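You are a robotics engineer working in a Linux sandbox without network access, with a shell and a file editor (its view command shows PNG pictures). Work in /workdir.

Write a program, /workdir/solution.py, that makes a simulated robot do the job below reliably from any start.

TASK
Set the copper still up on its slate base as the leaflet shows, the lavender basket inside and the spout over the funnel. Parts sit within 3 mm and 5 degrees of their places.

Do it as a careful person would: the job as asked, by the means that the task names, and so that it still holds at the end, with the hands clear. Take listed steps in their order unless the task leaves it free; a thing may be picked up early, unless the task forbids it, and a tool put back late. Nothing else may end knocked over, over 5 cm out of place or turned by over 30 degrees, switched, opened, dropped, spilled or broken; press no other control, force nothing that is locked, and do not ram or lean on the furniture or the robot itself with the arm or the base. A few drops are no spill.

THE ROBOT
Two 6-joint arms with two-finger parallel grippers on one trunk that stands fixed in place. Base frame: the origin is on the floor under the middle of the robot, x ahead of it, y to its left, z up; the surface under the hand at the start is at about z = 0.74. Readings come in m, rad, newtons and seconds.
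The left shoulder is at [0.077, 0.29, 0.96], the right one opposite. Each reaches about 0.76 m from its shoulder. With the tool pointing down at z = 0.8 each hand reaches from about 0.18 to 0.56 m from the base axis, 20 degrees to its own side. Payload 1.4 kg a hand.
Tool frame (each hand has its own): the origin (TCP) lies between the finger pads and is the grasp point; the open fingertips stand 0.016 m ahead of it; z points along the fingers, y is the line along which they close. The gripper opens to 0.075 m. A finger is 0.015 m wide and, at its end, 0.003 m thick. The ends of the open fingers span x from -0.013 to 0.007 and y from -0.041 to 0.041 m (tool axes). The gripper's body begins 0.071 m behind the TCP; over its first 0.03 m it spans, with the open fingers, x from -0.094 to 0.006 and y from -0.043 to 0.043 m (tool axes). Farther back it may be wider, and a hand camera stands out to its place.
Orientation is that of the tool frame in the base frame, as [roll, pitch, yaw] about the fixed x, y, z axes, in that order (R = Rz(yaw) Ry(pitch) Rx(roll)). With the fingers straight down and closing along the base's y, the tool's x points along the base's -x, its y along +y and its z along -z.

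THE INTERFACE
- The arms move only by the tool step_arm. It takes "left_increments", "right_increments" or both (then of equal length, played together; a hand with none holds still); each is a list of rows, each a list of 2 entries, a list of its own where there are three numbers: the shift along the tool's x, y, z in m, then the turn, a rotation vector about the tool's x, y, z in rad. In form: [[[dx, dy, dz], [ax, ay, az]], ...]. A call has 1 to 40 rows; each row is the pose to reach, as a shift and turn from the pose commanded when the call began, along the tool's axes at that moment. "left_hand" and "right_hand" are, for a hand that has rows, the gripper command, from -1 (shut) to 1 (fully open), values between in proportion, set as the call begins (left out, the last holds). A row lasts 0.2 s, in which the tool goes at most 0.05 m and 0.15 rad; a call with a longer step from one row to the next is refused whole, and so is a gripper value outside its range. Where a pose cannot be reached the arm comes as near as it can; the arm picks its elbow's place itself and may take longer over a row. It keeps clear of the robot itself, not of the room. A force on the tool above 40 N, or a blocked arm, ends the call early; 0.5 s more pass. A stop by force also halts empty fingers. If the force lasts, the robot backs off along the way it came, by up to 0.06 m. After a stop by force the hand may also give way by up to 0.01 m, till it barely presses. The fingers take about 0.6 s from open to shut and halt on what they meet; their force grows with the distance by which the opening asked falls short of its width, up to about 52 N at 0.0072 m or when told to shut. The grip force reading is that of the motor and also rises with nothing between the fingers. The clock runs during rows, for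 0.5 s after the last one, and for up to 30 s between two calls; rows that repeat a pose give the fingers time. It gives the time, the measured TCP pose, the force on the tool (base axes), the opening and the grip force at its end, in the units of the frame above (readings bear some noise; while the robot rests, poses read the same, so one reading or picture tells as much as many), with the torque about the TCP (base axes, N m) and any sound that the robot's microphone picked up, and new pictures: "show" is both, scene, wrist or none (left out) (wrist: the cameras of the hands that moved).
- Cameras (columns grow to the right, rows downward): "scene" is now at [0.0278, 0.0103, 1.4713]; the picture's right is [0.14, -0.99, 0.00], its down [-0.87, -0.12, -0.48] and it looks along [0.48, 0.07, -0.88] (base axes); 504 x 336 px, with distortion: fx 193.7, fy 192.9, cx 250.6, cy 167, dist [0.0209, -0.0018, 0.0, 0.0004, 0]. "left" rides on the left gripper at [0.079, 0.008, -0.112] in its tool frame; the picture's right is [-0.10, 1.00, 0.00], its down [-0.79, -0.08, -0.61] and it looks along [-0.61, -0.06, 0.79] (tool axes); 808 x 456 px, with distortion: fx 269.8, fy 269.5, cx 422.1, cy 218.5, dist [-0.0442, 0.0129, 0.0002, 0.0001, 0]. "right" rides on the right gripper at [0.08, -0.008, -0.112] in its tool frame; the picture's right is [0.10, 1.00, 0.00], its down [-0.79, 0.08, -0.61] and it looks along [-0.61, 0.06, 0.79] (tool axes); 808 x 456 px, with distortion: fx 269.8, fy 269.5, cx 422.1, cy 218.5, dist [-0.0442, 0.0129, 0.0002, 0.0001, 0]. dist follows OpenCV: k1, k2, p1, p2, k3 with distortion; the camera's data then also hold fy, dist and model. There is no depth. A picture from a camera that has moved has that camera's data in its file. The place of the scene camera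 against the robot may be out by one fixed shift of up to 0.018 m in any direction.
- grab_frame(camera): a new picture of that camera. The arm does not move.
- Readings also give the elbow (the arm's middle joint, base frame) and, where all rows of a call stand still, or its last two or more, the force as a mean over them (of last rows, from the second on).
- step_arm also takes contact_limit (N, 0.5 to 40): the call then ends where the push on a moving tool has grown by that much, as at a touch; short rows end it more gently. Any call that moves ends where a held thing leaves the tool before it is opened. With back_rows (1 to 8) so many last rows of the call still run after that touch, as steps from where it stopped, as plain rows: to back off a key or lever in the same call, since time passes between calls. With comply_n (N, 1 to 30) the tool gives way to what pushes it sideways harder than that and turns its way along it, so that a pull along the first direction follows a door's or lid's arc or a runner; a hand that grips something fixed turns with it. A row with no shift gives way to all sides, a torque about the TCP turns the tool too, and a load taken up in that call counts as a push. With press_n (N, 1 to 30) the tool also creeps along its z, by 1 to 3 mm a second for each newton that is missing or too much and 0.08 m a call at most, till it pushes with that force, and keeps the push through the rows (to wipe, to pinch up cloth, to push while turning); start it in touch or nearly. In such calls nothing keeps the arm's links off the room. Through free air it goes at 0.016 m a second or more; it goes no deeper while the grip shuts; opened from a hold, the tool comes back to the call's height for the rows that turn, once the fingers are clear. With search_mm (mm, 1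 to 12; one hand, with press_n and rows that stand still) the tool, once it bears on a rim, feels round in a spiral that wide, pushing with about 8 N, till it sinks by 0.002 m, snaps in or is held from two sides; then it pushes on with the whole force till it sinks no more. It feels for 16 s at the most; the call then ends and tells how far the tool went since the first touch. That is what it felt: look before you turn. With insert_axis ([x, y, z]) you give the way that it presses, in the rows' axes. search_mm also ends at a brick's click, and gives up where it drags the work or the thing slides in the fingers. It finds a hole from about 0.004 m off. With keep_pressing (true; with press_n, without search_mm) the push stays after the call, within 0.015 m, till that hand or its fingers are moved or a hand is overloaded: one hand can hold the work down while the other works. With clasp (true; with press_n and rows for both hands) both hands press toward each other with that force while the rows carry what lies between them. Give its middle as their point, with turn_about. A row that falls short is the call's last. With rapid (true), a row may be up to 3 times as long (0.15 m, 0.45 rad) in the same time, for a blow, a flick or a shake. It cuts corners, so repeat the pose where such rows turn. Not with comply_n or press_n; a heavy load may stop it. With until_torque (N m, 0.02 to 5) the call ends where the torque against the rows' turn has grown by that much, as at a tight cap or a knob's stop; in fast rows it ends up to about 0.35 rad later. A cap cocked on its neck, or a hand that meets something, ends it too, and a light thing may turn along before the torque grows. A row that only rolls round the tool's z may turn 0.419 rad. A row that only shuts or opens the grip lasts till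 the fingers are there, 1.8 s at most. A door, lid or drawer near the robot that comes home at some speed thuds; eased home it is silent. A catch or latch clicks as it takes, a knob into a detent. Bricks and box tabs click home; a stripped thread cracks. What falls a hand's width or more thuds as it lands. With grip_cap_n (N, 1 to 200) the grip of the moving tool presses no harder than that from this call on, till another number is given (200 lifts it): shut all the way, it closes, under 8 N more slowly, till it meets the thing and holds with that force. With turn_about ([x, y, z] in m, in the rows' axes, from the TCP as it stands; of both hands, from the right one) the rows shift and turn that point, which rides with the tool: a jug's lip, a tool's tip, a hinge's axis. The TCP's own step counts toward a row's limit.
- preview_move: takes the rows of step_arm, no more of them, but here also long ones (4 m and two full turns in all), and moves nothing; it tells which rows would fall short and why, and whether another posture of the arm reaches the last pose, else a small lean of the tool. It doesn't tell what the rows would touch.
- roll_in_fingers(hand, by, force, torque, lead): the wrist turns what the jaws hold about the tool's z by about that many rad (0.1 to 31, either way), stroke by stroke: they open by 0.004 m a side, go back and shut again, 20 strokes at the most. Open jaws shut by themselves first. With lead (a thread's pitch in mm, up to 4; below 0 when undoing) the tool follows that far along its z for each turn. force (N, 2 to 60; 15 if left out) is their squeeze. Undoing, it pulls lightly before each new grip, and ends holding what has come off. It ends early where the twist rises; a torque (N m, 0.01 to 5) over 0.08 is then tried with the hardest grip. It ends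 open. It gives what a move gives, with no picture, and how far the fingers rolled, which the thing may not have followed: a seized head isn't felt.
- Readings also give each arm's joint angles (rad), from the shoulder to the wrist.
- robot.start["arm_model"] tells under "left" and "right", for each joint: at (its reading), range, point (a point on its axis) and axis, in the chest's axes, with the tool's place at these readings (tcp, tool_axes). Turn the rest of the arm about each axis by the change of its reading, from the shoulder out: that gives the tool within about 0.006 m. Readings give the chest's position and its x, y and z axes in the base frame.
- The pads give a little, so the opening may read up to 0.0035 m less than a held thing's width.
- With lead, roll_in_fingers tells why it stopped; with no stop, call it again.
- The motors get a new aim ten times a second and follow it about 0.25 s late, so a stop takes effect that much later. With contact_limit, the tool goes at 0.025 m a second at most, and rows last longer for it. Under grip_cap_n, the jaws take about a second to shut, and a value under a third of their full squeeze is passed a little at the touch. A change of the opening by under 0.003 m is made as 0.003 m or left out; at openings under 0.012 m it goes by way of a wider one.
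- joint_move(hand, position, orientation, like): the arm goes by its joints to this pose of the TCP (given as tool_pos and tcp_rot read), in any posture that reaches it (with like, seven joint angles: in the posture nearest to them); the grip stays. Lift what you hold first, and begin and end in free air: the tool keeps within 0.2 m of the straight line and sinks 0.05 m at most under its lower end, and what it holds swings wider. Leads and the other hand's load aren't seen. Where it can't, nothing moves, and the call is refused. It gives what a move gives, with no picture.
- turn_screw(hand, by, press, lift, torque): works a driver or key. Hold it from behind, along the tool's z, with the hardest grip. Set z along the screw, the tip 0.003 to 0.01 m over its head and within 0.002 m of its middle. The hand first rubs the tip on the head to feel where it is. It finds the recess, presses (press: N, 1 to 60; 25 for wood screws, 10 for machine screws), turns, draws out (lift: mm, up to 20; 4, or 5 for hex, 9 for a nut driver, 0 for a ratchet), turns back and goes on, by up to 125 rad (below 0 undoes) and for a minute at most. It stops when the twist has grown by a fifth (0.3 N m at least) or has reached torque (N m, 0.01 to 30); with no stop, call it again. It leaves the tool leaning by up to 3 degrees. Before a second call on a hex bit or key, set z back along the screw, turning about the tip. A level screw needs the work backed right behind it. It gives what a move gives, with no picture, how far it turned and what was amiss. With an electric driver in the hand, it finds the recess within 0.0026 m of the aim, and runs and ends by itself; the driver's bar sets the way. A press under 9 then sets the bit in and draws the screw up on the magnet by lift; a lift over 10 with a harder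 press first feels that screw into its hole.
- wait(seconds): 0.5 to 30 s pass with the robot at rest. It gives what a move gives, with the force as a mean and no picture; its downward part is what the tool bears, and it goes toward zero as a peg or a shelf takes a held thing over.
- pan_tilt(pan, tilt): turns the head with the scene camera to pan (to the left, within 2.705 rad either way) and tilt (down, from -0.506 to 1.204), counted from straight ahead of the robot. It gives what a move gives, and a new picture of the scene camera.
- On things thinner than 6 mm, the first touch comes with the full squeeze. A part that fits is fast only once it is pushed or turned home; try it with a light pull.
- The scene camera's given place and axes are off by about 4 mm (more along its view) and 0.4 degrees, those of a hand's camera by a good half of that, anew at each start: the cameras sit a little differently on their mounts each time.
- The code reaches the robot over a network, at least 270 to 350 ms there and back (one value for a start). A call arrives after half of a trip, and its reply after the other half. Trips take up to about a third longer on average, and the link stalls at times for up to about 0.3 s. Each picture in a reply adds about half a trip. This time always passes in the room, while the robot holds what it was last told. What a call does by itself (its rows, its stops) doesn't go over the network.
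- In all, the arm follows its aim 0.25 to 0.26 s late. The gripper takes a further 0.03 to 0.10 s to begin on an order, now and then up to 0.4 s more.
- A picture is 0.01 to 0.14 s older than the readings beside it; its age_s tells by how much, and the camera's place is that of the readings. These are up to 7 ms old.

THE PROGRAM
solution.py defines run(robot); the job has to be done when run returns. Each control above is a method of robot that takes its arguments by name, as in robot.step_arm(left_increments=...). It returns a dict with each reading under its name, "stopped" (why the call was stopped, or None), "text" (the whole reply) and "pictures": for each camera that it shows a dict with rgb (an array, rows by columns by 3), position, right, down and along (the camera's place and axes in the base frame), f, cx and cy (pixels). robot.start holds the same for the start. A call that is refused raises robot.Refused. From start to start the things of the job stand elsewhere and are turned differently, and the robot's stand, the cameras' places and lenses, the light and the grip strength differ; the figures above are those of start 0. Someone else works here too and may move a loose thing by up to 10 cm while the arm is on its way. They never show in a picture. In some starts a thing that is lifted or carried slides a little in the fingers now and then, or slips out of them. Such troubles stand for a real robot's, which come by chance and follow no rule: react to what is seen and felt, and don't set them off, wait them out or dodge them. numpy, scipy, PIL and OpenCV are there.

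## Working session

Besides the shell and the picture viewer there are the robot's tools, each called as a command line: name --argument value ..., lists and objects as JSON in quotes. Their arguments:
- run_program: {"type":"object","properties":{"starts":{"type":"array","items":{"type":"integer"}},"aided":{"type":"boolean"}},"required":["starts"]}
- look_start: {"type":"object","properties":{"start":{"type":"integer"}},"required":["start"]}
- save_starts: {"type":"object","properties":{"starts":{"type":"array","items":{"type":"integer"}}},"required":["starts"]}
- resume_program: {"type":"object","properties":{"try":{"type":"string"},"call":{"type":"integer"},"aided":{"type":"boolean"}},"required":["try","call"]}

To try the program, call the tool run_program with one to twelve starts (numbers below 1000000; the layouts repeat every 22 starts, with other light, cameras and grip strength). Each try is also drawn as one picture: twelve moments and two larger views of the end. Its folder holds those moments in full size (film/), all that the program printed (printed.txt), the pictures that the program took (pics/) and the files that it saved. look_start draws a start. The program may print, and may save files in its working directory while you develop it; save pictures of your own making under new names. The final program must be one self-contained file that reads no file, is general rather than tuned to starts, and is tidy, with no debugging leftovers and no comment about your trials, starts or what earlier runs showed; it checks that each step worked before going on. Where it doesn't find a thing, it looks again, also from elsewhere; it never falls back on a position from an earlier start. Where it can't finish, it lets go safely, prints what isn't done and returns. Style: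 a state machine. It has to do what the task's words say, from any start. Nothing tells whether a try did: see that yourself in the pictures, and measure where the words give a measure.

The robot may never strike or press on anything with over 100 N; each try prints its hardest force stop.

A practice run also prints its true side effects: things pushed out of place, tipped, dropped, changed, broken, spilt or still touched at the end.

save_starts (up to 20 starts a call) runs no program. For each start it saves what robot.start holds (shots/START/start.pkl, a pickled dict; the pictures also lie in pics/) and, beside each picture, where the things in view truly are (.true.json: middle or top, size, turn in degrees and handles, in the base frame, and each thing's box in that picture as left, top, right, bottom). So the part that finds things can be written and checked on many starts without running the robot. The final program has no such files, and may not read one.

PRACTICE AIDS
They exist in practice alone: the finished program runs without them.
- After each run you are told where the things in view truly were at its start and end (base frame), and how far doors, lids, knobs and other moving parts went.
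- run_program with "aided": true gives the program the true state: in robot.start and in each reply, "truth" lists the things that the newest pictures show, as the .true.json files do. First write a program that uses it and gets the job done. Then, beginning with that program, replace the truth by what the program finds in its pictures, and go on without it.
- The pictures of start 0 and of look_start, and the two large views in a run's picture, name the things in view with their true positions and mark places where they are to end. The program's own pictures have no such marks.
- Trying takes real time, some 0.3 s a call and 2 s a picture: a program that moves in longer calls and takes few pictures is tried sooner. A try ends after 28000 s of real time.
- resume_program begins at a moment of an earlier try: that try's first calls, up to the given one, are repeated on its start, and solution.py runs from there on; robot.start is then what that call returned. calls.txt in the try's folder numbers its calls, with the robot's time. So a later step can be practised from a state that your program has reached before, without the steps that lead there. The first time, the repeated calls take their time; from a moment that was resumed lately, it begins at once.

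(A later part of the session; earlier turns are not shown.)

```bash
cd /workdir && cat src/00_head.py src/40_vision.py
```

```text
"""Sets up the copper still on its slate base, in the order of the leaflet.

The hand cameras fit known outlines of the parts; the same fit calibrates the soft arms.
A state machine then takes each part through look, plan, pick, carry, seat and check.
"""
import collections
import contextlib
import functools
import itertools

import cv2
import numpy as np
from scipy import ndimage, sparse
from scipy.spatial import cKDTree
from scipy.spatial.distance import cdist
from scipy.spatial.transform import Rotation

MM = 0.001
DEG = np.pi / 180
TABLE_Z = 0.74
DECK_FRONT, DECK_TOP = 0.1566, 0.855
HANDS = ("left", "right")
X, Y, Z = np.eye(3)


# ---------------------------------------------------------------- poses

def turn(vector):
    return cv2.Rodrigues(np.asarray(vector, float))[0]


def turn_vector(R):
    return Rotation.from_matrix(R).as_rotvec()


def rot(axis, angle):
    """Turns about the x, y or z axis (0, 1, 2), one for each angle."""
    i, j = (axis + 1) % 3, (axis + 2) % 3
    R = np.zeros(np.shape(angle) + (3, 3))
    R[..., axis, axis] = 1
    R[..., i, i] = R[..., j, j] = np.cos(angle)
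    R[..., j, i] = np.sin(angle)
    R[..., i, j] = -R[..., j, i]
    return R


rot_x, rot_y, rot_z = (functools.partial(rot, axis) for axis in range(3))


def pose(R=np.eye(3), p=(0, 0, 0)):
    M = np.zeros(np.broadcast_shapes(R.shape[:-2], np.shape(p)[:-1]) + (4, 4))
    M[..., :3, :3], M[..., :3, 3], M[..., 3, 3] = R, p, 1
    return M


def shift(x=0.0, y=0.0, z=0.0):
    return pose(p=(x, y, z))


def inverse(M):
    back = np.swapaxes(M[..., :3, :3], -1, -2)
    return pose(back, -(back @ M[..., :3, 3:])[..., 0])


def apply(M, points):
    """Points carried by one pose, or one set of points (k, 3) carried by each of many poses."""
    if M.ndim > 2:
        return points @ np.swapaxes(M[..., :3, :3], -1, -2) + M[..., None, :3, 3]
    return np.asarray(points) @ M[:3, :3].T + M[:3, 3]


def offset(A, B):
    """The shift and the turn vector, in the room's axes, that take the pose A to the pose B."""
    return np.r_[B[:3, 3] - A[:3, 3], turn_vector(B[:3, :3] @ A[:3, :3].T)]


def nudged(M, by):
    return pose(turn(by[3:]) @ M[:3, :3], M[:3, 3] + by[:3])


def unit(v):
    return v / (np.linalg.norm(v, axis=-1, keepdims=True) + 1e-12)


def angle_between(a, b):
    return np.arccos(np.clip(unit(a) @ unit(b), -1, 1))


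def wrap(a):
    return (a + np.pi) % (2 * np.pi) - np.pi


def heading(v):
    return np.arctan2(v[1], v[0])


def pointing_down(yaw=0.0, pitch=0.0, roll=0.0):
    """Tool axes with the fingers down, then leant by pitch towards the bearing yaw."""
    return rot_z(yaw) @ rot_y(np.pi - pitch) @ rot_z(roll)


# ---------------------------------------------------------------- pictures and the fit of outlines

BEARINGS = 8


def tool_pose(reply, hand):
    R = Rotation.from_euler("xyz", reply[hand + "_tcp_rot"]).as_matrix()
    return pose(R, reply[hand + "_tool_pos"])


def sample(image, uv, method=cv2.INTER_LINEAR):
    """The image's values at pixel places (..., 2)."""
    flat = np.asarray(uv, np.float32).reshape(-1, 2)
    padded = np.vstack([flat, np.zeros((-len(flat) % 1024 + 1024, 2), np.float32)]).reshape(-1, 1024, 2)
    values = cv2.remap(image, padded, None, method, borderMode=cv2.BORDER_REPLICATE)
    return values.reshape((-1,) + image.shape[2:])[:len(flat)].reshape(uv.shape[:-1] + image.shape[2:])


class View:
    """One picture of a hand camera, with the arm's state when it was taken."""

    def __init__(self, calibration, picture, q, gap):
        self.calibration, self.hand, self.q, self.gap = calibration, calibration.hand, q, gap
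        self.rgb = picture["rgb"]
        self.focal = np.array([picture["f"], picture.get("fy", picture["f"])])
        self.middle = np.array([picture["cx"], picture["cy"]])
        self.distortion = picture.get("dist", np.zeros(5))
        self.play = np.zeros(6)
        r, g, b = self.rgb.astype(np.float32).transpose(2, 0, 1)
        self.planes = np.dstack([(r + g + b) / 3, 1.2 * (r - g), 1.2 * (g - b)])
        self.update()
        self.clear = self.clear_of_gripper()
        self.distances = self.edge_distances()
        self.tones = self.tones_against_table()

    def update(self):
        self.frames = self.calibration.frames(self.q, self.play)
        self.tool = self.frames[-1]
        self.camera = self.tool @ self.calibration.mount()
        self.eye = self.camera[:3, 3]

    def project(self, points):
        """Pixel places of points of the room, and whether they fall into the picture."""
        local = (points - self.eye) @ self.camera[:3, :3]
        xy = np.clip(local[..., :2] / np.maximum(local[..., 2:], 1e-3), -2.2, 2.2)
        k1, k2, p1, p2, k3 = self.distortion
        x, y = xy[..., 0], xy[..., 1]
        r2 = x * x + y * y
        radial = 1 + r2 * (k1 + r2 * (k2 + r2 * k3))
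        u = (x * radial + 2 * p1 * x * y + p2 * (r2 + 2 * x * x)) * self.focal[0] + self.middle[0]
        v = (y * radial + p1 * (r2 + 2 * y * y) + 2 * p2 * x * y) * self.focal[1] + self.middle[1]
        rows, columns = self.rgb.shape[:2]
        inside = (local[..., 2] > 0.02) & (u > 3) & (u < columns - 4) & (v > 3) & (v < rows - 4)
        return np.stack([u, v], -1), inside

    def clear_of_gripper(self):
        """A mask of the pixels that the hand's own body and fingers leave free."""
        mask = np.ones(self.rgb.shape[:2], np.uint8)
        for mesh, M in [(PALM, np.eye(4))] + fingers_at(self.gap):
            for quad in self.project(apply(self.tool @ M, mesh.quads))[0]:
                cv2.fillConvexPoly(mask, quad.round().astype(np.int32), 0)
        return cv2.erode(mask, np.ones((7, 7), np.uint8))

    def tones_against_table(self):
        """Brightness, redness and blueness as logarithms, with the table top's own at zero."""
        r, g, b = np.log(cv2.GaussianBlur(self.rgb, (0, 0), 0.6).astype(np.float32) + 8).transpose(2, 0, 1)
        tones = np.dstack([(r + g + b) / 3, r - g, b - g])
        spots = np.mgrid[0.18:0.62:0.008, -0.25:0.55:0.008, TABLE_Z:1].reshape(3, -1).T
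        uv, seen = self.sees(spots)
        table = sample(tones, uv[seen]) if seen.sum() > 100 else tones[self.clear > 0][::50]
        low, high = np.percentile(table[:, 0], (45, 90))
        return tones - np.median(table[(table[:, 0] >= low) & (table[:, 0] <= high)], 0)

    def edge_distances(self):
        """One picture below the other for each bearing: quarter pixels to the nearest edge of that bearing."""
        smooth = cv2.GaussianBlur(self.planes, (0, 0), 0.8)
        du, dv = (cv2.Sobel(smooth, cv2.CV_32F, k, 1 - k) / 8 for k in (1, 0))
        uu, vv, uv = (du * du).sum(2), (dv * dv).sum(2), (du * dv).sum(2)
        bearing = np.arctan2(2 * uv, uu - vv) / 2
        strength = 1000 * np.sqrt(uu + vv) / (smooth[..., 0] + 30)
        edges = cv2.Canny(*((strength * f(bearing)).astype(np.int16) for f in (np.cos, np.sin)), 30, 55, L2gradient=True)
        edges = (edges > 0) & (self.clear > 0)
        steps = bearing / np.pi * BEARINGS
        others = [~edges | (np.abs((steps - k + BEARINGS / 2) % BEARINGS - BEARINGS / 2) > 0.9) for k in range(BEARINGS)]
        distances = [cv2.distanceTransform(mask.astype(np.uint8), cv2.DIST_L2, 3) for mask in others]
        return np.minimum(4 * np.vstack(distances), 255).astype(np.uint8)

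    def distance_to_edge(self, uv, normal):
        rows = self.rgb.shape[0]
        bearing = np.round(np.arctan2(normal[:, 1], normal[:, 0]) / np.pi * BEARINGS) % BEARINGS
        places = np.stack([uv[..., 0], np.clip(uv[..., 1], 0, rows - 1) + np.float32(rows * bearing)], -1)
        return sample(self.distances, places, cv2.INTER_NEAREST) / np.float32(4)

    def sees(self, points):
        uv, inside = self.project(points)
        return uv, inside & (sample(self.clear, uv, cv2.INTER_NEAREST) > 0)

    def edges_across(self, uv, normal, reach):
        """The strongest edges on short lines across an outline: their offsets (px) and contrasts."""
        steps = np.arange(-reach - 1, reach + 1.25, 0.5)
        tangent = normal[:, ::-1] * (1, -1)
        lines = uv[:, None] + steps[:, None] * normal[:, None]
        profile = sum(sample(self.planes, lines + k * tangent[:, None], cv2.INTER_CUBIC) for k in (-1, 0, 1)) / 3
        slope = np.linalg.norm(profile[:, 3:] - profile[:, :-3], axis=2)
        a, b, c = slope[:, :-2], slope[:, 1:-1], slope[:, 2:]
        peak = (b > a) & (b >= c)
        offset = steps[1:-4] + 0.75 + peak * 0.25 * (a - c) / np.minimum(a - 2 * b + c, -1e-6)
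        contrast = peak * b / ((profile[:, 4:-1, 0] + profile[:, 1:-4, 0]) / 2 + 30)
        best = np.argsort(-contrast, axis=1)[:, :4]
        return np.take_along_axis(offset, best, 1), np.take_along_axis(contrast, best, 1)


def behind_deck(eyes, points):
    """Whether the robot's own deck hides points from eyes above it."""
    ahead, down = DECK_FRONT + 8 * MM - eyes[..., 0], eyes[..., 2] - DECK_TOP
    return (ahead > 0) & (down * (points - eyes)[..., 0] < ahead * (eyes - points)[..., 2])


def in_sight(eye, points, obstacles):
    """Which points are behind none of some meshes at their poses."""
    seen, points = ~behind_deck(eye, points), points + 2 * MM * unit(eye - points)
    for mesh, M in obstacles:
        back = inverse(M)
        seen[seen] = mesh.cast(apply(back, eye), apply(back, points[seen]))[0] > 1
    return seen


class Outline:
    """What a view should show of a mesh at a pose."""

    def __init__(self, view, mesh, M, others=(), spacing=3.0, masked=True):
        points, normal, rim, face = mesh.outline(apply(inverse(M), view.eye), spacing / view.focal[0])
        points, normal = apply(M, points), normal @ M[:3, :3].T
        uv, seen = view.sees(points) if masked else view.project(points)
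        seen[seen] = in_sight(view.eye, points[seen], others)
        self.points, self.uv, self.rim, self.stuff = points[seen], uv[seen], rim[seen], mesh.stuff[face[seen]]
        normal, self.round = normal[seen], mesh.round[face[seen]]
        along = unit(np.cross(self.points - view.eye, normal))
        self.normal = unit(view.project(self.points + 1e-4 * along)[0] - self.uv)[:, ::-1] * (1, -1)
        gain = ((view.project(self.points + 1e-4 * normal)[0] - self.uv) * self.normal).sum(1) / 1e-4
        self.normal *= np.sign(gain)[:, None]
        pull = normal * np.abs(gain)[:, None]
        facet_moment = self.round * (np.cross(self.points - M[:3, 3], pull) @ M[:3, 2])
        self.wrench = np.hstack([pull, np.cross(self.points, pull) - np.outer(facet_moment, M[:3, 2])])

    def __len__(self):
        return len(self.uv)

    def only(self, chosen):
        for field in ("points", "uv", "rim", "round", "stuff", "normal", "wrench"):
            setattr(self, field, getattr(self, field)[chosen])
        return self

    def flow(self, view):
        """How the pixels move with each part of a twist."""
        ways = [np.broadcast_to(axis, self.points.shape) for axis in (X, Y, Z)]
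        ways += [np.cross(axis, self.points) for axis in (X, Y, Z)]
        return np.stack([(view.project(self.points + 1e-4 * way)[0] - self.uv) / 1e-4 for way in ways], -1)

    def match(self, view, reach):
        """For each point, the offset of the likeliest edge and a weight for it."""
        offset, contrast = view.edges_across(self.uv, self.normal, reach)
        merit = np.clip(contrast - 0.04, 0, 0.25) ** 1.5 * np.exp(-0.5 * (2.5 * offset / reach) ** 2)
        best = merit.argmax(1)[:, None]
        offset, merit = np.take_along_axis(offset, best, 1)[:, 0], np.take_along_axis(merit, best, 1)[:, 0]
        return offset, merit / (merit + 0.008) / (1 + (3 * offset / reach) ** 2) * np.where(self.rim, 1, 0.6)


def finger_outlines(view):
    fingers = [(mesh, view.tool @ M) for mesh, M in fingers_at(view.gap)]
    outlines = [Outline(view, *finger, [other], masked=False) for finger, other in zip(fingers, fingers[::-1])]
    return [o.only(o.rim & (apply(inverse(view.tool), o.points)[:, 2] > -44 * MM)) for o in outlines]


def twists_about(point, R=np.eye(3)):
    """Columns: shifts along, and turns about, the axes R set at a point."""
    return np.block([[R, np.cross(point, R.T).T], [np.zeros((3, 3)), R]])


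class Thing:
    """A thing's pose is in the room's frame, or in the tool frame of the hand that holds it."""

    def __init__(self, name, mesh, slot):
        self.name, self.mesh, self.slot = name, mesh, slice(slot, slot + 6)
        self.pose, self.holder = None, None

    def centre(self):
        return apply(self.pose, self.mesh.centre)


class World:
    """All that is estimated, with one covariance: both arms' calibrations and the things' poses."""

    EDGE_NOISE = 0.5
    FREE_POINTS = 30
    DRIFT = 0.08 * MM

    def __init__(self):
        size = len(Calibration.SPREAD)
        self.arms = {hand: Calibration(hand) for hand in HANDS}
        self.arm_slot = {hand: slice(k * size, (k + 1) * size) for k, hand in enumerate(HANDS)}
        self.things = {name: Thing(name, mesh, 2 * size + 6 * k) for k, (name, mesh) in enumerate(MESHES.items())}
        self.first_covariance = np.diag(np.r_[Calibration.SPREAD, Calibration.SPREAD, np.ones(6 * len(MESHES))] ** 2)
        seats = np.r_[16:22, size + 16:size + 22]
        self.first_covariance[np.ix_(seats, seats)] += np.tile(np.diag(Calibration.TRUNK_SPREAD ** 2), (2, 2))
        self.covariance = self.first_covariance.copy()
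        self.tools = {}

    def put(self, name, M, spread, holder=None, about=(0, 0, 0)):
        """Sets a thing's pose afresh. The spread is of shifts, and of turns about a point of its mesh."""
        thing = self.things[name]
        thing.pose, thing.holder = M.copy(), holder
        self.covariance[thing.slot, :] = self.covariance[:, thing.slot] = 0
        ways = twists_about(M[:3, :3] @ about) * spread
        self.covariance[thing.slot, thing.slot] = ways @ ways.T

    def age(self):
        """Lets all estimates grow a little less sure."""
        for slot in self.arm_slot.values():
            self.covariance[slot, slot] += np.diag(np.square(0.015 * Calibration.SPREAD))
        self.jolt(self.things, self.DRIFT)

    def jolt(self, names, spread):
        """Allows for things having been pushed a little along the table."""
        for name in names:
            slot = self.things[name].slot
            self.covariance[slot, slot] += np.diag(np.square(spread * np.array([1, 1, 0.3, 2, 2, 6])))

    def known(self):
        return [name for name, thing in self.things.items() if thing.pose is not None]

    def in_room(self, thing, view=None):
        if thing.holder is None:
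            return thing.pose
        return (view.tool if view is not None and view.hand == thing.holder else self.tools[thing.holder]) @ thing.pose

    def obstacles(self, view=None, but=None):
        return [(thing.mesh, self.in_room(thing, view)) for thing in self.things.values()
                if thing.pose is not None and thing.name != but]

    def outline(self, view, name, M=None, spacing=3.0):
        thing = self.things[name]
        return Outline(view, thing.mesh, self.in_room(thing, view) if M is None else M, self.obstacles(view, name), spacing)

    def snapshot(self):
        return ({hand: arm.values.copy() for hand, arm in self.arms.items()}, self.covariance.copy(),
                {name: (None if t.pose is None else t.pose.copy(), t.holder) for name, t in self.things.items()})

    def restore(self, snapshot, views=(), plays=None):
        values, covariance, poses = snapshot
        self.covariance = covariance.copy()
        for hand in HANDS:
            self.arms[hand].values = values[hand].copy()
        for name, (M, holder) in poses.items():
            self.things[name].pose, self.things[name].holder = None if M is None else M.copy(), holder
        for k, view in enumerate(views):
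            view.play[:] = plays[k] if plays else 0
            view.update()

    def motions(self, view, play_slot, size):
        """How the tool and the camera of a view move with each unknown."""
        slot, twists = self.arm_slot[view.hand].start, joint_twists(view.frames)
        tool = np.zeros((6, size))
        tool[:, slot:slot + 6], tool[:, play_slot] = twists + view.calibration.seat_twists(), twists
        tool[:, slot + 6:slot + 10] = (twists * view.calibration.torques(view.frames))[:, 1:5]
        tool[:, slot + 16:slot + 22] = twists_about(Calibration.CHEST)
        camera = tool.copy()
        camera[:, slot + 10:slot + 16] = twists_about(view.eye, view.camera[:3, :3])
        return tool, camera

    def search(self, views, names):
        """A coarse step for all estimates: tries many within their spread and keeps the best on the edges."""
        count = len(self.covariance)
        root, seen = np.linalg.cholesky(self.covariance), []
        for view in views:
            view.update()
            tool, camera = self.motions(view, slice(count, count + 6), count + 6)
            for outline, motion in filter(None, (self.relative_motion(view, n, tool, camera, 3) for n in names)):
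                if len(outline) >= 8:
                    seen.append((view, outline, motion[:, :count] @ root))
        if not seen:
            return np.zeros(count)
        total = sum(len(outline) for _, outline, _ in seen)
        seen = [(view, outline.only(slice(None, None, total // 400 + 1)), motion) for view, outline, motion in seen]
        flows = [outline.flow(view) @ motion for view, outline, motion in seen]
        stacked = np.concatenate(flows).reshape(-1, count)
        power, ways = np.linalg.eigh(stacked.T @ stacked / (len(stacked) / 2))
        ways, pixels = ways[:, power > 0.3], np.sqrt(power[power > 0.3])
        if not len(pixels):
            return np.zeros(count)
        flows = [np.float32(flow @ ways).reshape(-1, len(pixels)).T for flow in flows]
        random = np.random.default_rng(0)
        tries = random.normal(0, 1.3, (int(np.clip(20 * np.prod(np.maximum(pixels / 2, 1)), 300, 4000)), len(pixels)))
        blur = max(2.0, pixels.max() / 3)
        while True:
            score = -0.004 * (tries ** 2).sum(1)
            for (view, outline, _), flow in zip(seen, flows):
                uv = np.float32(outline.uv) + (np.float32(tries) @ flow).reshape(len(tries), -1, 2)
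                near = 1 / (1 + (view.distance_to_edge(uv, outline.normal) / blur) ** 2)
                score += near @ np.where(outline.rim, 1, 0.6) / (len(stacked) / 2)
            best = tries[np.argsort(-score)[:max(5, len(tries) // 40)]]
            if blur < 1.2:
                return root @ ways @ best[0]
            blur *= 0.75
            tries = np.vstack([best, np.repeat(best, 24, 0)])
            tries[len(best):] += random.normal(0, 1, tries[len(best):].shape) * np.minimum(0.7, 0.8 * blur / pixels)

    def fit(self, views, names, reaches=(4, 3, 2, 1.5), fingers=False, search=False, afresh=False):
        """Moves all estimates so that the named things' outlines lie on edges in the views."""
        count = len(self.covariance)
        size = count + 6 * len(views)
        prior = np.zeros((size, size))
        prior[:count, :count] = np.linalg.inv(self.covariance)
        prior[count:, count:] = np.diag(np.tile(Calibration.PLAY ** -2, len(views)))
        moved = np.zeros(size)
        if afresh:
            moved[count:] = np.concatenate([view.play for view in views])
            for hand, arm in self.arms.items():
                moved[self.arm_slot[hand]] = arm.values - arm.USUAL
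        if search:
            step = np.r_[self.search(views, names), np.zeros(size - count)]
            moved += step
            self.advance(step, views)
        for reach in reaches:
            normal, pull = prior.copy(), -prior @ moved
            for k, view in enumerate(views):
                view.update()
                tool, camera = self.motions(view, slice(count + 6 * k, count + 6 * k + 6), size)
                seen = [self.relative_motion(view, name, tool, camera, reach) for name in names]
                if fingers:
                    seen += [(outline, tool - camera) for outline in finger_outlines(view)]
                for outline, motion in filter(None, seen):
                    if len(outline) < 8:
                        continue
                    offset, weight = outline.match(view, reach)
                    weight *= min(1, self.FREE_POINTS / (weight.sum() + 1e-9)) / max(self.EDGE_NOISE, reach / 6) ** 2
                    weighted = outline.wrench.T * weight
                    normal += motion.T @ (weighted @ outline.wrench) @ motion
                    pull += motion.T @ (weighted @ offset)
            step = np.linalg.solve(normal, pull)
            moved += step
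            self.advance(step, views)
        self.covariance = np.linalg.inv(normal)[:count, :count]

    def relative_motion(self, view, name, tool, camera, reach):
        """A thing's outline in a view, and how it moves against the camera with each unknown."""
        thing = self.things[name]
        if thing.pose is None or thing.holder not in (None, view.hand):
            return None
        M = self.in_room(thing, view)
        if not view.project(apply(M, thing.mesh.corners[::7]))[1].any():
            return None
        if thing.holder is None:
            motion = -camera
            motion[:, thing.slot] = twists_about(M[:3, 3])
        else:
            motion = tool - camera
            motion[:, thing.slot] = twists_about(M[:3, 3], view.tool[:3, :3])
        return self.outline(view, name, M, max(2.5, reach)), motion

    def advance(self, step, views):
        for hand in HANDS:
            self.arms[hand].values += step[self.arm_slot[hand]]
        for thing in self.things.values():
            if thing.pose is not None:
                thing.pose = nudged(thing.pose, step[thing.slot])
        for view, change in zip(views, step[len(self.covariance):].reshape(-1, 6)):
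            view.play += change
            view.update()

    def support(self, views, name, M=None):
        """The share of a thing's visible rim that lies on an edge, and how many rim points are visible."""
        good = total = 0
        for view in views:
            outline = self.outline(view, name, M)
            if len(outline):
                offset, contrast = view.edges_across(outline.uv, outline.normal, 2)
                good += (((np.abs(offset) < 1.0) & (contrast > 0.07)).any(1) & outline.rim).sum()
                total += outline.rim.sum()
        return good / max(total, 1), total
```

```bash
cd /workdir && cat src/50_find.py
```

```text
# ---------------------------------------------------------------- finding things

TONES = {  # brightness, redness and blueness against the table: their means and spreads
    "copper": ((-0.7, 0.46, -0.32), (0.7, 0.15, 0.27)), "brass": ((-0.65, 0.19, -0.6), (0.7, 0.11, 0.24)),
    "iron": ((-1.4, 0, 0.1), (0.42, 0.12, 0.17)), "slate": ((-0.52, -0.1, 0.16), (0.28, 0.055, 0.075)),
    "glass": ((-0.42, -0.29, 0.42), (0.35, 0.14, 0.15)), "lavender": ((-0.5, 0.13, 0.66), (0.4, 0.09, 0.18)),
    "white": ((-0.25, -0.03, 0.14), (0.6, 0.06, 0.065)), "navy": ((-0.6, -0.07, 0.3), (0.5, 0.09, 0.12)),
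    "oak": ((-0.3, 0.13, -0.17), (0.45, 0.055, 0.075)), "paper": ((-0.5, -0.1, 0.2), (0.5, 0.08, 0.09)),
    "table": ((-0.15, 0.01, 0.0), (0.45, 0.05, 0.055))}
TONED_LIKE = {"steel": "white", "cork": "oak"}
FIXTURES = ("base", "block")
ROUND = ("burner", "boiler", "basket", "dome", "flask", "funnel", "thermometer")
NEARLY_ROUND = ("wide stand", "tall stand", "pot")
LARGE = ("block", "boiler", "pot", "dome", "wide stand", "tall stand", "burner", "basket", "flask")
SMALL = ("pipe", "thermometer", "funnel")
TABLE_AREA = ((0.1, -0.58), (0.88, 0.74))


def likeness(tones, stuff):
    mean, spread = np.float32(TONES[TONED_LIKE.get(stuff, stuff)])
    return np.exp(-0.5 * np.square((tones - mean) / spread) @ np.ones(3, np.float32))


def lying(mesh, R, height=TABLE_Z):
    """The mesh turned by R, its centre over the origin and its lowest point at a height."""
    return pose(R, (*-(R @ mesh.centre)[:2], height - (mesh.corners @ R[2]).min()))


@functools.cache
def resting_rolls(name):
    """The rolls about its x axis at which a thing can rest on the table, the likeliest first."""
    if name in FIXTURES:
        return [0.0]
    if name == "pipe":
        return [91 * DEG, -91 * DEG]
    mesh, rolls = MESHES[name], np.arange(181 if name == "funnel" else 150) * DEG
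    height = -((mesh.corners - mesh.mass_centre)[:, 1:] @ (np.sin(rolls), np.cos(rolls))).min(0)
    stable = rolls[(height == ndimage.minimum_filter1d(height, 11)) & (rolls != 149 * DEG)]
    stable = list(stable) + [-roll for roll in stable if name == "pot" and roll > 0]
    return sorted(stable, key=abs)[name == "thermometer":]


def likely_rolls(name):
    """The resting rolls, and those of the pipe when it leans on something."""
    return resting_rolls(name) + [roll * DEG for roll in (0, 60, -60, 30, -30) if name == "pipe"]


def levelled(name, M):
    """The same pose; a round part that leans is spun so that its x axis is level."""
    if name in ROUND and np.hypot(*M[2, :2]) > 0.05:
        return M @ pose(rot_z(heading(M[2, :2]) - np.pi / 2))
    return M


class Volume:
    """For each stuff and each point of a grid over the table: the share of the views that show it there."""

    CELL, LEVEL, LEVELS = 4 * MM, 9 * MM, 11
    LOW_CLUTTER = 0.085

    def __init__(self, views=(), obstacles=()):
        (x0, y0), (x1, y1) = TABLE_AREA
        self.origin = np.array([x0, y0, TABLE_Z + 3 * MM])
        self.shape = (self.LEVELS, int((x1 - x0) / self.CELL), int((y1 - y0) / self.CELL))
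        level, row, column = np.indices(self.shape).reshape(3, -1)
        self.points = np.float32(self.origin + np.column_stack([row * self.CELL, column * self.CELL, level * self.LEVEL]))
        self.coarse = np.ravel_multi_index((level - level % 2, row - row % 2, column - column % 2), self.shape)
        self.places = self.points[:self.shape[1] * self.shape[2], :2]
        self.sums = {stuff: np.zeros(self.shape, np.float32) for stuff in TONES}
        self.total = np.full(self.shape, 0.3, np.float32)
        self.on_table, self.barred = np.ones(self.shape[1:], bool), np.zeros(self.shape[1:], bool)
        for view in views:
            self.add(view, obstacles)

    def add(self, view, obstacles):
        uv, seen = view.sees(self.points)
        tested = seen & (self.coarse == np.arange(len(seen)))
        tested[tested] = ~in_sight(view.eye, self.points[tested], obstacles)
        seen = np.flatnonzero(seen & ~tested[self.coarse])
        weight = np.minimum(0.3 ** 2 / np.square(self.points[seen] - np.float32(view.eye)).sum(1), 1)
        tones = sample(view.tones, uv[seen])
        self.total.ravel()[seen] += weight
        for stuff, sums in self.sums.items():
            sums.ravel()[seen] += weight * likeness(tones, stuff)

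    def share(self, stuff):
        return self.sums[stuff] / self.total

    def table_edges(self):
        """The x of the table's near edge and the y of its right edge."""
        bare, (xs, ys) = self.share("table")[0], self.places.T.reshape((2,) + self.shape[1:])
        xs, ys = xs[:, 0], ys[0]
        near = xs[np.argmax(np.percentile(bare[:, (ys > -0.15) & (ys < 0.5)], 70, axis=1) > 0.5)]
        along = np.percentile(bare[(xs > near + 0.01) & (xs < near + 0.45)], 80, axis=0)
        step = ndimage.gaussian_filter1d(along, 1.5, order=1) * (ndimage.minimum_filter1d(along, 9) < 0.55)
        beyond = np.maximum.accumulate(ndimage.uniform_filter1d(along, 7)) < 0.65
        return near, ys[np.argmax(step * ndimage.maximum_filter1d(beyond, 9))]

    def keep_to_table(self, near, right):
        self.on_table = (self.places > (near - 15 * MM, right - 15 * MM)).all(1).reshape(self.shape[1:])

    def footprint(self, mesh, M, margin=8 * MM):
        near = np.flatnonzero(np.linalg.norm(self.places - apply(M, mesh.centre)[:2], axis=1) < mesh.radius)
        free = np.ones(self.shape[1:], bool)
        free.ravel()[near] = np.isnan(mesh.tops(M, self.places[near])[0])
        return (ndimage.distance_transform_edt(free) * self.CELL <= margin) & ~free.all()

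    def large_things(self, world):
        """The cells under large things other than the known ones."""
        covered = (self.share("table")[0] < 0.25) & self.on_table
        for thing in world.things.values():
            if thing.pose is not None:
                covered &= ~self.footprint(thing.mesh, thing.pose, (20 if thing.name in SMALL else 8) * MM)
        return ndimage.binary_opening(covered, np.ones((15, 15)))

    def clutter(self, covered):
        """The heights of large things that are no parts: sheets at the back lean away, the rest are low."""
        labels, rows = ndimage.label(covered)[0], np.arange(self.shape[1])[:, None]
        behind = covered & np.isin(labels, labels[-12:])
        front = ndimage.median_filter(np.where(behind.any(0), behind.argmax(0), len(rows)), 45)
        paper = (self.share("paper")[0] * ((rows >= front) & (rows < front + 15))).sum(0) / 15
        front = np.where(ndimage.grey_closing(paper, 25) > 0.2, front, len(rows))
        depth = np.maximum(rows + 1 - ndimage.minimum_filter1d(front, 3), 0) * self.CELL
        return np.maximum(np.minimum(1.9 * depth, 0.28), self.LOW_CLUTTER * (covered & ~behind))

    def probes(self, mesh, M):
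        """Points in a thing's faces and on the table beside it, each with a stuff to look for and a weight."""
        random = np.random.default_rng(0)
        shown = mesh.area * np.clip(mesh.normal @ M[2, :3] + 0.8, 0, 1)
        face = random.choice(len(shown), 1500, p=shown / shown.sum())
        mix = random.dirichlet(np.ones(4) / 2, len(face))
        points = apply(M, np.einsum("nk,nkd->nd", mix, mesh.quads[face]) - 1.5 * MM * mesh.normal[face])
        stuff = np.array([TONED_LIKE.get(s, s) for s in mesh.stuff[face]])
        usable = (points[:, 2] < self.origin[2] + self.LEVELS * self.LEVEL) & np.isin(stuff, list(TONES))
        kinds, counts = np.unique(stuff[usable], return_counts=True)
        bearing = random.uniform(0, 2 * np.pi, len(points))
        beside = (points[:, :2] + 16 * MM * np.column_stack([np.cos(bearing), np.sin(bearing)]))[usable]
        beside = beside[np.isnan(mesh.tops(M, beside)[0]) & (cKDTree(points[:, :2]).query(beside)[0] > 7 * MM)]
        probes = []
        for kind, weight in zip(kinds, counts ** 0.7 / (counts ** 0.7).sum()):
            inner = points[usable & (stuff == kind)][:int(80 * weight) + 3]
            outer = random.permutation(beside)[:int(40 * weight) + 3]
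            for sought, within, without in ((kind, 1.0, -0.6), ("table", -0.5, 0.4)):
                probes += [(p[:2], p[2], sought, within * weight / len(inner)) for p in inner]
                probes += [(p, TABLE_Z, sought, without * weight / len(outer)) for p in outer]
        return probes

    def peaks(self, mesh, M, yaws, count):
        """The places where a thing, resting as M and turned to one of the yaws, best matches the colours."""
        probes = self.probes(mesh, M)
        pad = int(max(np.linalg.norm(probe[0]) for probe in probes) / self.CELL) + 2
        shares = {stuff: np.where(self.barred, np.float32(0.5 * (stuff == "table")), self.share(stuff))
                  for stuff in {probe[2] for probe in probes}}
        padded = {stuff: np.pad(share, ((0, 0), (pad, pad), (pad, pad)), "edge") for stuff, share in shares.items()}
        scores = np.repeat(np.float32((self.on_table & ~self.barred) - 1.0)[None], len(yaws), 0)
        for score, yaw in zip(scores, yaws):
            R = rot_z(yaw)[:2, :2] / self.CELL
            for xy, z, stuff, weight in probes:
                i, j = np.round(R @ xy).astype(int) + pad
                level = min(max(round((z - self.origin[2]) / self.LEVEL), 0), self.LEVELS - 1)
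                score += np.float32(weight) * padded[stuff][level, i:i + self.shape[1], j:j + self.shape[2]]
        found = []
        for _ in range(count):
            k, i, j = np.unravel_index(scores.argmax(), scores.shape)
            found.append((scores[k, i, j], pose(rot_z(yaws[k]), (*self.origin[:2] + (i * self.CELL, j * self.CELL), 0)) @ M))
            scores[np.abs(wrap(yaws - yaws[k])) < 35 * DEG, max(i - 4, 0):i + 5, max(j - 4, 0):j + 5] = -1
        return found


def candidates(volume, name, rolls, heights=(TABLE_Z,)):
    """Likely poses of a thing: the best of each way of resting first, then the others."""
    mesh, found = MESHES[name], []
    for roll, height in itertools.product(rolls, heights):
        standing = abs(np.sin(roll)) < 0.01
        span = 1 if standing and name in ROUND + ("pot",) else 90 if standing and "stand" in name else 360
        yaws = np.arange(0, span, 6 if mesh.radius > 0.08 else 15) * DEG
        peaks = volume.peaks(mesh, lying(mesh, rot_x(roll), height), yaws, 6)
        found += [(score - 0.04 * rank, M) for rank, (score, M) in enumerate(peaks)]
    yield from [M for _, M in sorted(found, key=lambda entry: -entry[0])][:16]


def racked(world, name):
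    """The poses in which a small part may stand in the holes of the oak block."""
    block = world.things["block"].pose
    if block is None or name not in SMALL:
        return []
    if name == "pipe":
        return [block @ shift(HOLES[0] * MM - 0.14, 0, 0.045)]
    return [block @ shift(x * MM, 0, 0.006) for x in HOLES]


def askew(name, seat):
    """The poses of a part on its seat: straight, and caught on the rim to each side."""
    tilt = min(np.arctan2(SEATS[name].depth, MESHES[name].radius), 25 * DEG)
    lean = shift(z=SEATS[name].depth / 2) @ pose(rot_y(tilt))
    return [seat] + [seat @ pose(rot_z(yaw)) @ lean @ pose(rot_z(-yaw)) for yaw in np.arange(6) * np.pi / 3]


def best_views(world, views, name, M, count):
    """The views that show most of a thing, and from nearest by."""
    corners, obstacles = MESHES[name].corners, world.obstacles(but=name)
    points, worth = apply(M, corners[::len(corners) // 40 + 1]), []
    for view in views:
        seen = in_sight(view.eye, points[view.sees(points)[1]], obstacles).sum() / len(points)
        worth.append(seen ** 2 / np.linalg.norm(view.eye - points.mean(0)))
    return [views[k] for k in np.argsort(worth)[::-1][:count] if worth[k] > 0.1]


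def colour_match(world, views, name):
    """How well the pixels just within a thing's rim have the tones of its stuffs."""
    values = []
    for view in views:
        outline = world.outline(view, name)
        tones = sample(view.tones, outline.uv - 1.7 * outline.normal)
        for stuff in set(outline.stuff) & (set(TONES) | set(TONED_LIKE)):
            values += list(likeness(tones[outline.rim & (outline.stuff == stuff)], stuff))
    return np.mean(values) if values else 0.0


def best_spin(world, views, name, spins):
    """Of some turns of a nearly round thing about its axis, the one that puts its legs or its spout on edges."""
    thing, merits = world.things[name], np.zeros(len(spins))
    for k, view in itertools.product(range(len(spins)), views):
        outline = world.outline(view, name, world.in_room(thing, view) @ pose(rot_z(spins[k])))
        if len(outline.only(~outline.round)):
            tones = sample(view.tones, outline.uv - 1.5 * outline.normal)
            merits[k] += (1 / (1 + (view.distance_to_edge(outline.uv, outline.normal) / 1.5) ** 2) - 0.4).sum()
            merits[k] += (likeness(tones, outline.stuff[0]) - 0.2).sum()
    return spins[merits.argmax()] if merits.max() > 3 else 0.0


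def settle(world, name, slack=3 * MM, topple=4 * DEG):
    """Sets a thing down at its fitted pose, firmly if it rests on the table in one of its usual ways."""
    mesh, M = MESHES[name], levelled(name, world.things[name].pose)
    low = apply(M, mesh.corners)[:, 2].min() - TABLE_Z
    for roll in resting_rolls(name):
        if name in FIXTURES or (angle_between(M[2, :3], rot_x(roll)[2]) < topple and abs(low) < 3 * MM):
            M = shift(*apply(M, mesh.centre)[:2]) @ lying(mesh, rot_z(heading(M[:3, 0])) @ rot_x(roll))
            tip = (0.1 if abs(np.sin(roll)) < 0.01 else 0.7) * DEG
            return world.put(name, M, [slack, slack, 0.3 * MM, tip, tip, 10 * DEG], about=mesh.centre)
    world.put(name, M, [slack] * 3 + [10 * DEG] * 3, about=mesh.centre)


def locate(world, views, name, poses):
    """Tries poses for a thing against the views, and keeps the best one if it is good enough."""
    mesh, before, best = MESHES[name], world.snapshot(), (0.0, None)
    plays = [view.play.copy() for view in views]
    spread = [5 * MM, 5 * MM, 0.3 * MM, 0.1 * DEG, 0.1 * DEG, 4 * DEG] if name in FIXTURES else \
        [3.5 * MM, 3.5 * MM, 3 * MM, 6 * DEG, 6 * DEG, (4 if mesh.radius > 0.08 else 12) * DEG]
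    for tried, M in enumerate(poses):
        chosen = best_views(world, views, name, M, 5)
        if not chosen:
            continue
        world.put(name, M, spread, about=mesh.centre)
        world.fit(chosen, [name], (3, 2), search=True)
        share, count = world.support(chosen, name)
        merit = share * min(1, count / 40) + 0.5 * colour_match(world, chosen, name)
        if merit > best[0]:
            best = merit, world.things[name].pose
        world.restore(before, views, plays)
        if best[0] > 1.0 and tried >= 2 or best[0] > 1.15:
            break
    if best[0] < 0.8:
        return False
    world.things[name].pose, world.things[name].holder = best[1], None
    chosen = best_views(world, views, name, best[1], 8)
    if name in NEARLY_ROUND:
        spin = best_spin(world, chosen[:6], name, np.arange(0, 360 if name == "pot" else 90, 3) * DEG)
        world.things[name].pose = best[1] @ pose(rot_z(spin))
    settle(world, name)
    world.fit(chosen, [name], (3, 2, 1.5))
    return True


def locate_base(world, views):
    """Finds the base in pictures of arms that are not yet calibrated, and calibrates them on it."""
    before, best = world.snapshot(), (0.0, None)
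    for M in candidates(Volume(views), "base", [0.0]):
        for M in (M, M @ pose(rot_z(np.pi))):
            world.put("base", M, [10 * MM, 10 * MM, 0.3 * MM, 0.1 * DEG, 0.1 * DEG, 3.5 * DEG])
            chosen = best_views(world, views, "base", M, 4)
            merit = sum(align(world, view, ["base"], 0.7) for view in chosen) / 4
            if merit > best[0]:
                best = merit, world.snapshot(), [view.play.copy() for view in views], chosen
            world.restore(before, views)
        if best[0] > 0.8:
            break
    if best[0] < 0.4:
        return False
    world.restore(best[1], views, best[2])
    left = [view for view in best_views(world, views, "base", world.things["base"].pose, len(views)) if view not in best[3]]
    for _ in range(2):
        left = [view for view in left if not align(world, view, ["base"], 0.7)]
    return True


def fit_afresh(world, views):
    """One fit of both arms and all known things to all views, free of the order in which they were found."""
    names = world.known()
    world.covariance = world.first_covariance.copy()
    for name in names:
        settle(world, name, 0.2)
    world.fit(views, names, (3, 2, 2, 1.5), fingers=True, afresh=True)


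def align(world, view, names, least):
    """Fits one view to known things. Gives the share of their rims on edges, or 0 and no change below the least."""
    before = world.snapshot()
    world.fit([view], names, search=True)
    shares, counts = np.transpose([world.support([view], name) for name in names])
    share = shares @ counts / max(counts.sum(), 40)
    if share < least:
        world.restore(before, [view])
    return share if share >= least else 0.0


def misfits(world, view, name):
    share, count = world.support([view], name)
    return count >= 30 and share < 0.5


def refit(world, views, name):
    """Fits one thing by itself, with ever more slack while it fits poorly. Tells whether it was found."""
    thing, before, plays = world.things[name], world.snapshot(), [view.play.copy() for view in views]
    best, looseness = (-1.0,), np.repeat([2.2 * MM, 4 * DEG], 3)
    if thing.holder is None and apply(thing.pose, thing.mesh.corners)[:, 2].min() < TABLE_Z + 3 * MM:
        looseness[2:5] /= 10
    for slack in (0, 1, 2.5):
        world.restore(before, views, plays)
        if slack:
            world.put(name, thing.pose, slack * looseness, thing.holder, thing.mesh.centre)
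        world.fit(views, [name], search=True)
        if name in NEARLY_ROUND:
            spin = best_spin(world, views, name, np.arange(-30, 31, 1.5) * DEG)
            if abs(spin) > 2 * DEG:
                spread = [0.7 * MM] * 3 + [0.7 * DEG, 0.7 * DEG, 2 * DEG]
                world.put(name, thing.pose @ pose(rot_z(spin)), spread, thing.holder, thing.mesh.centre)
                world.fit(views, [name], (2, 1.5))
        share, count = world.support(views, name)
        if count < 30 and not slack:
            return True
        merit = share * min(1, count / 30) - 0.14 * (slack > 0)
        if merit > best[0]:
            best = merit, world.snapshot(), [view.play.copy() for view in views]
        if best[0] > 0.75:
            break
    found = best[0] > 0.48
    world.restore(best[1] if found else before, views, best[2] if found else plays)
    return found
```

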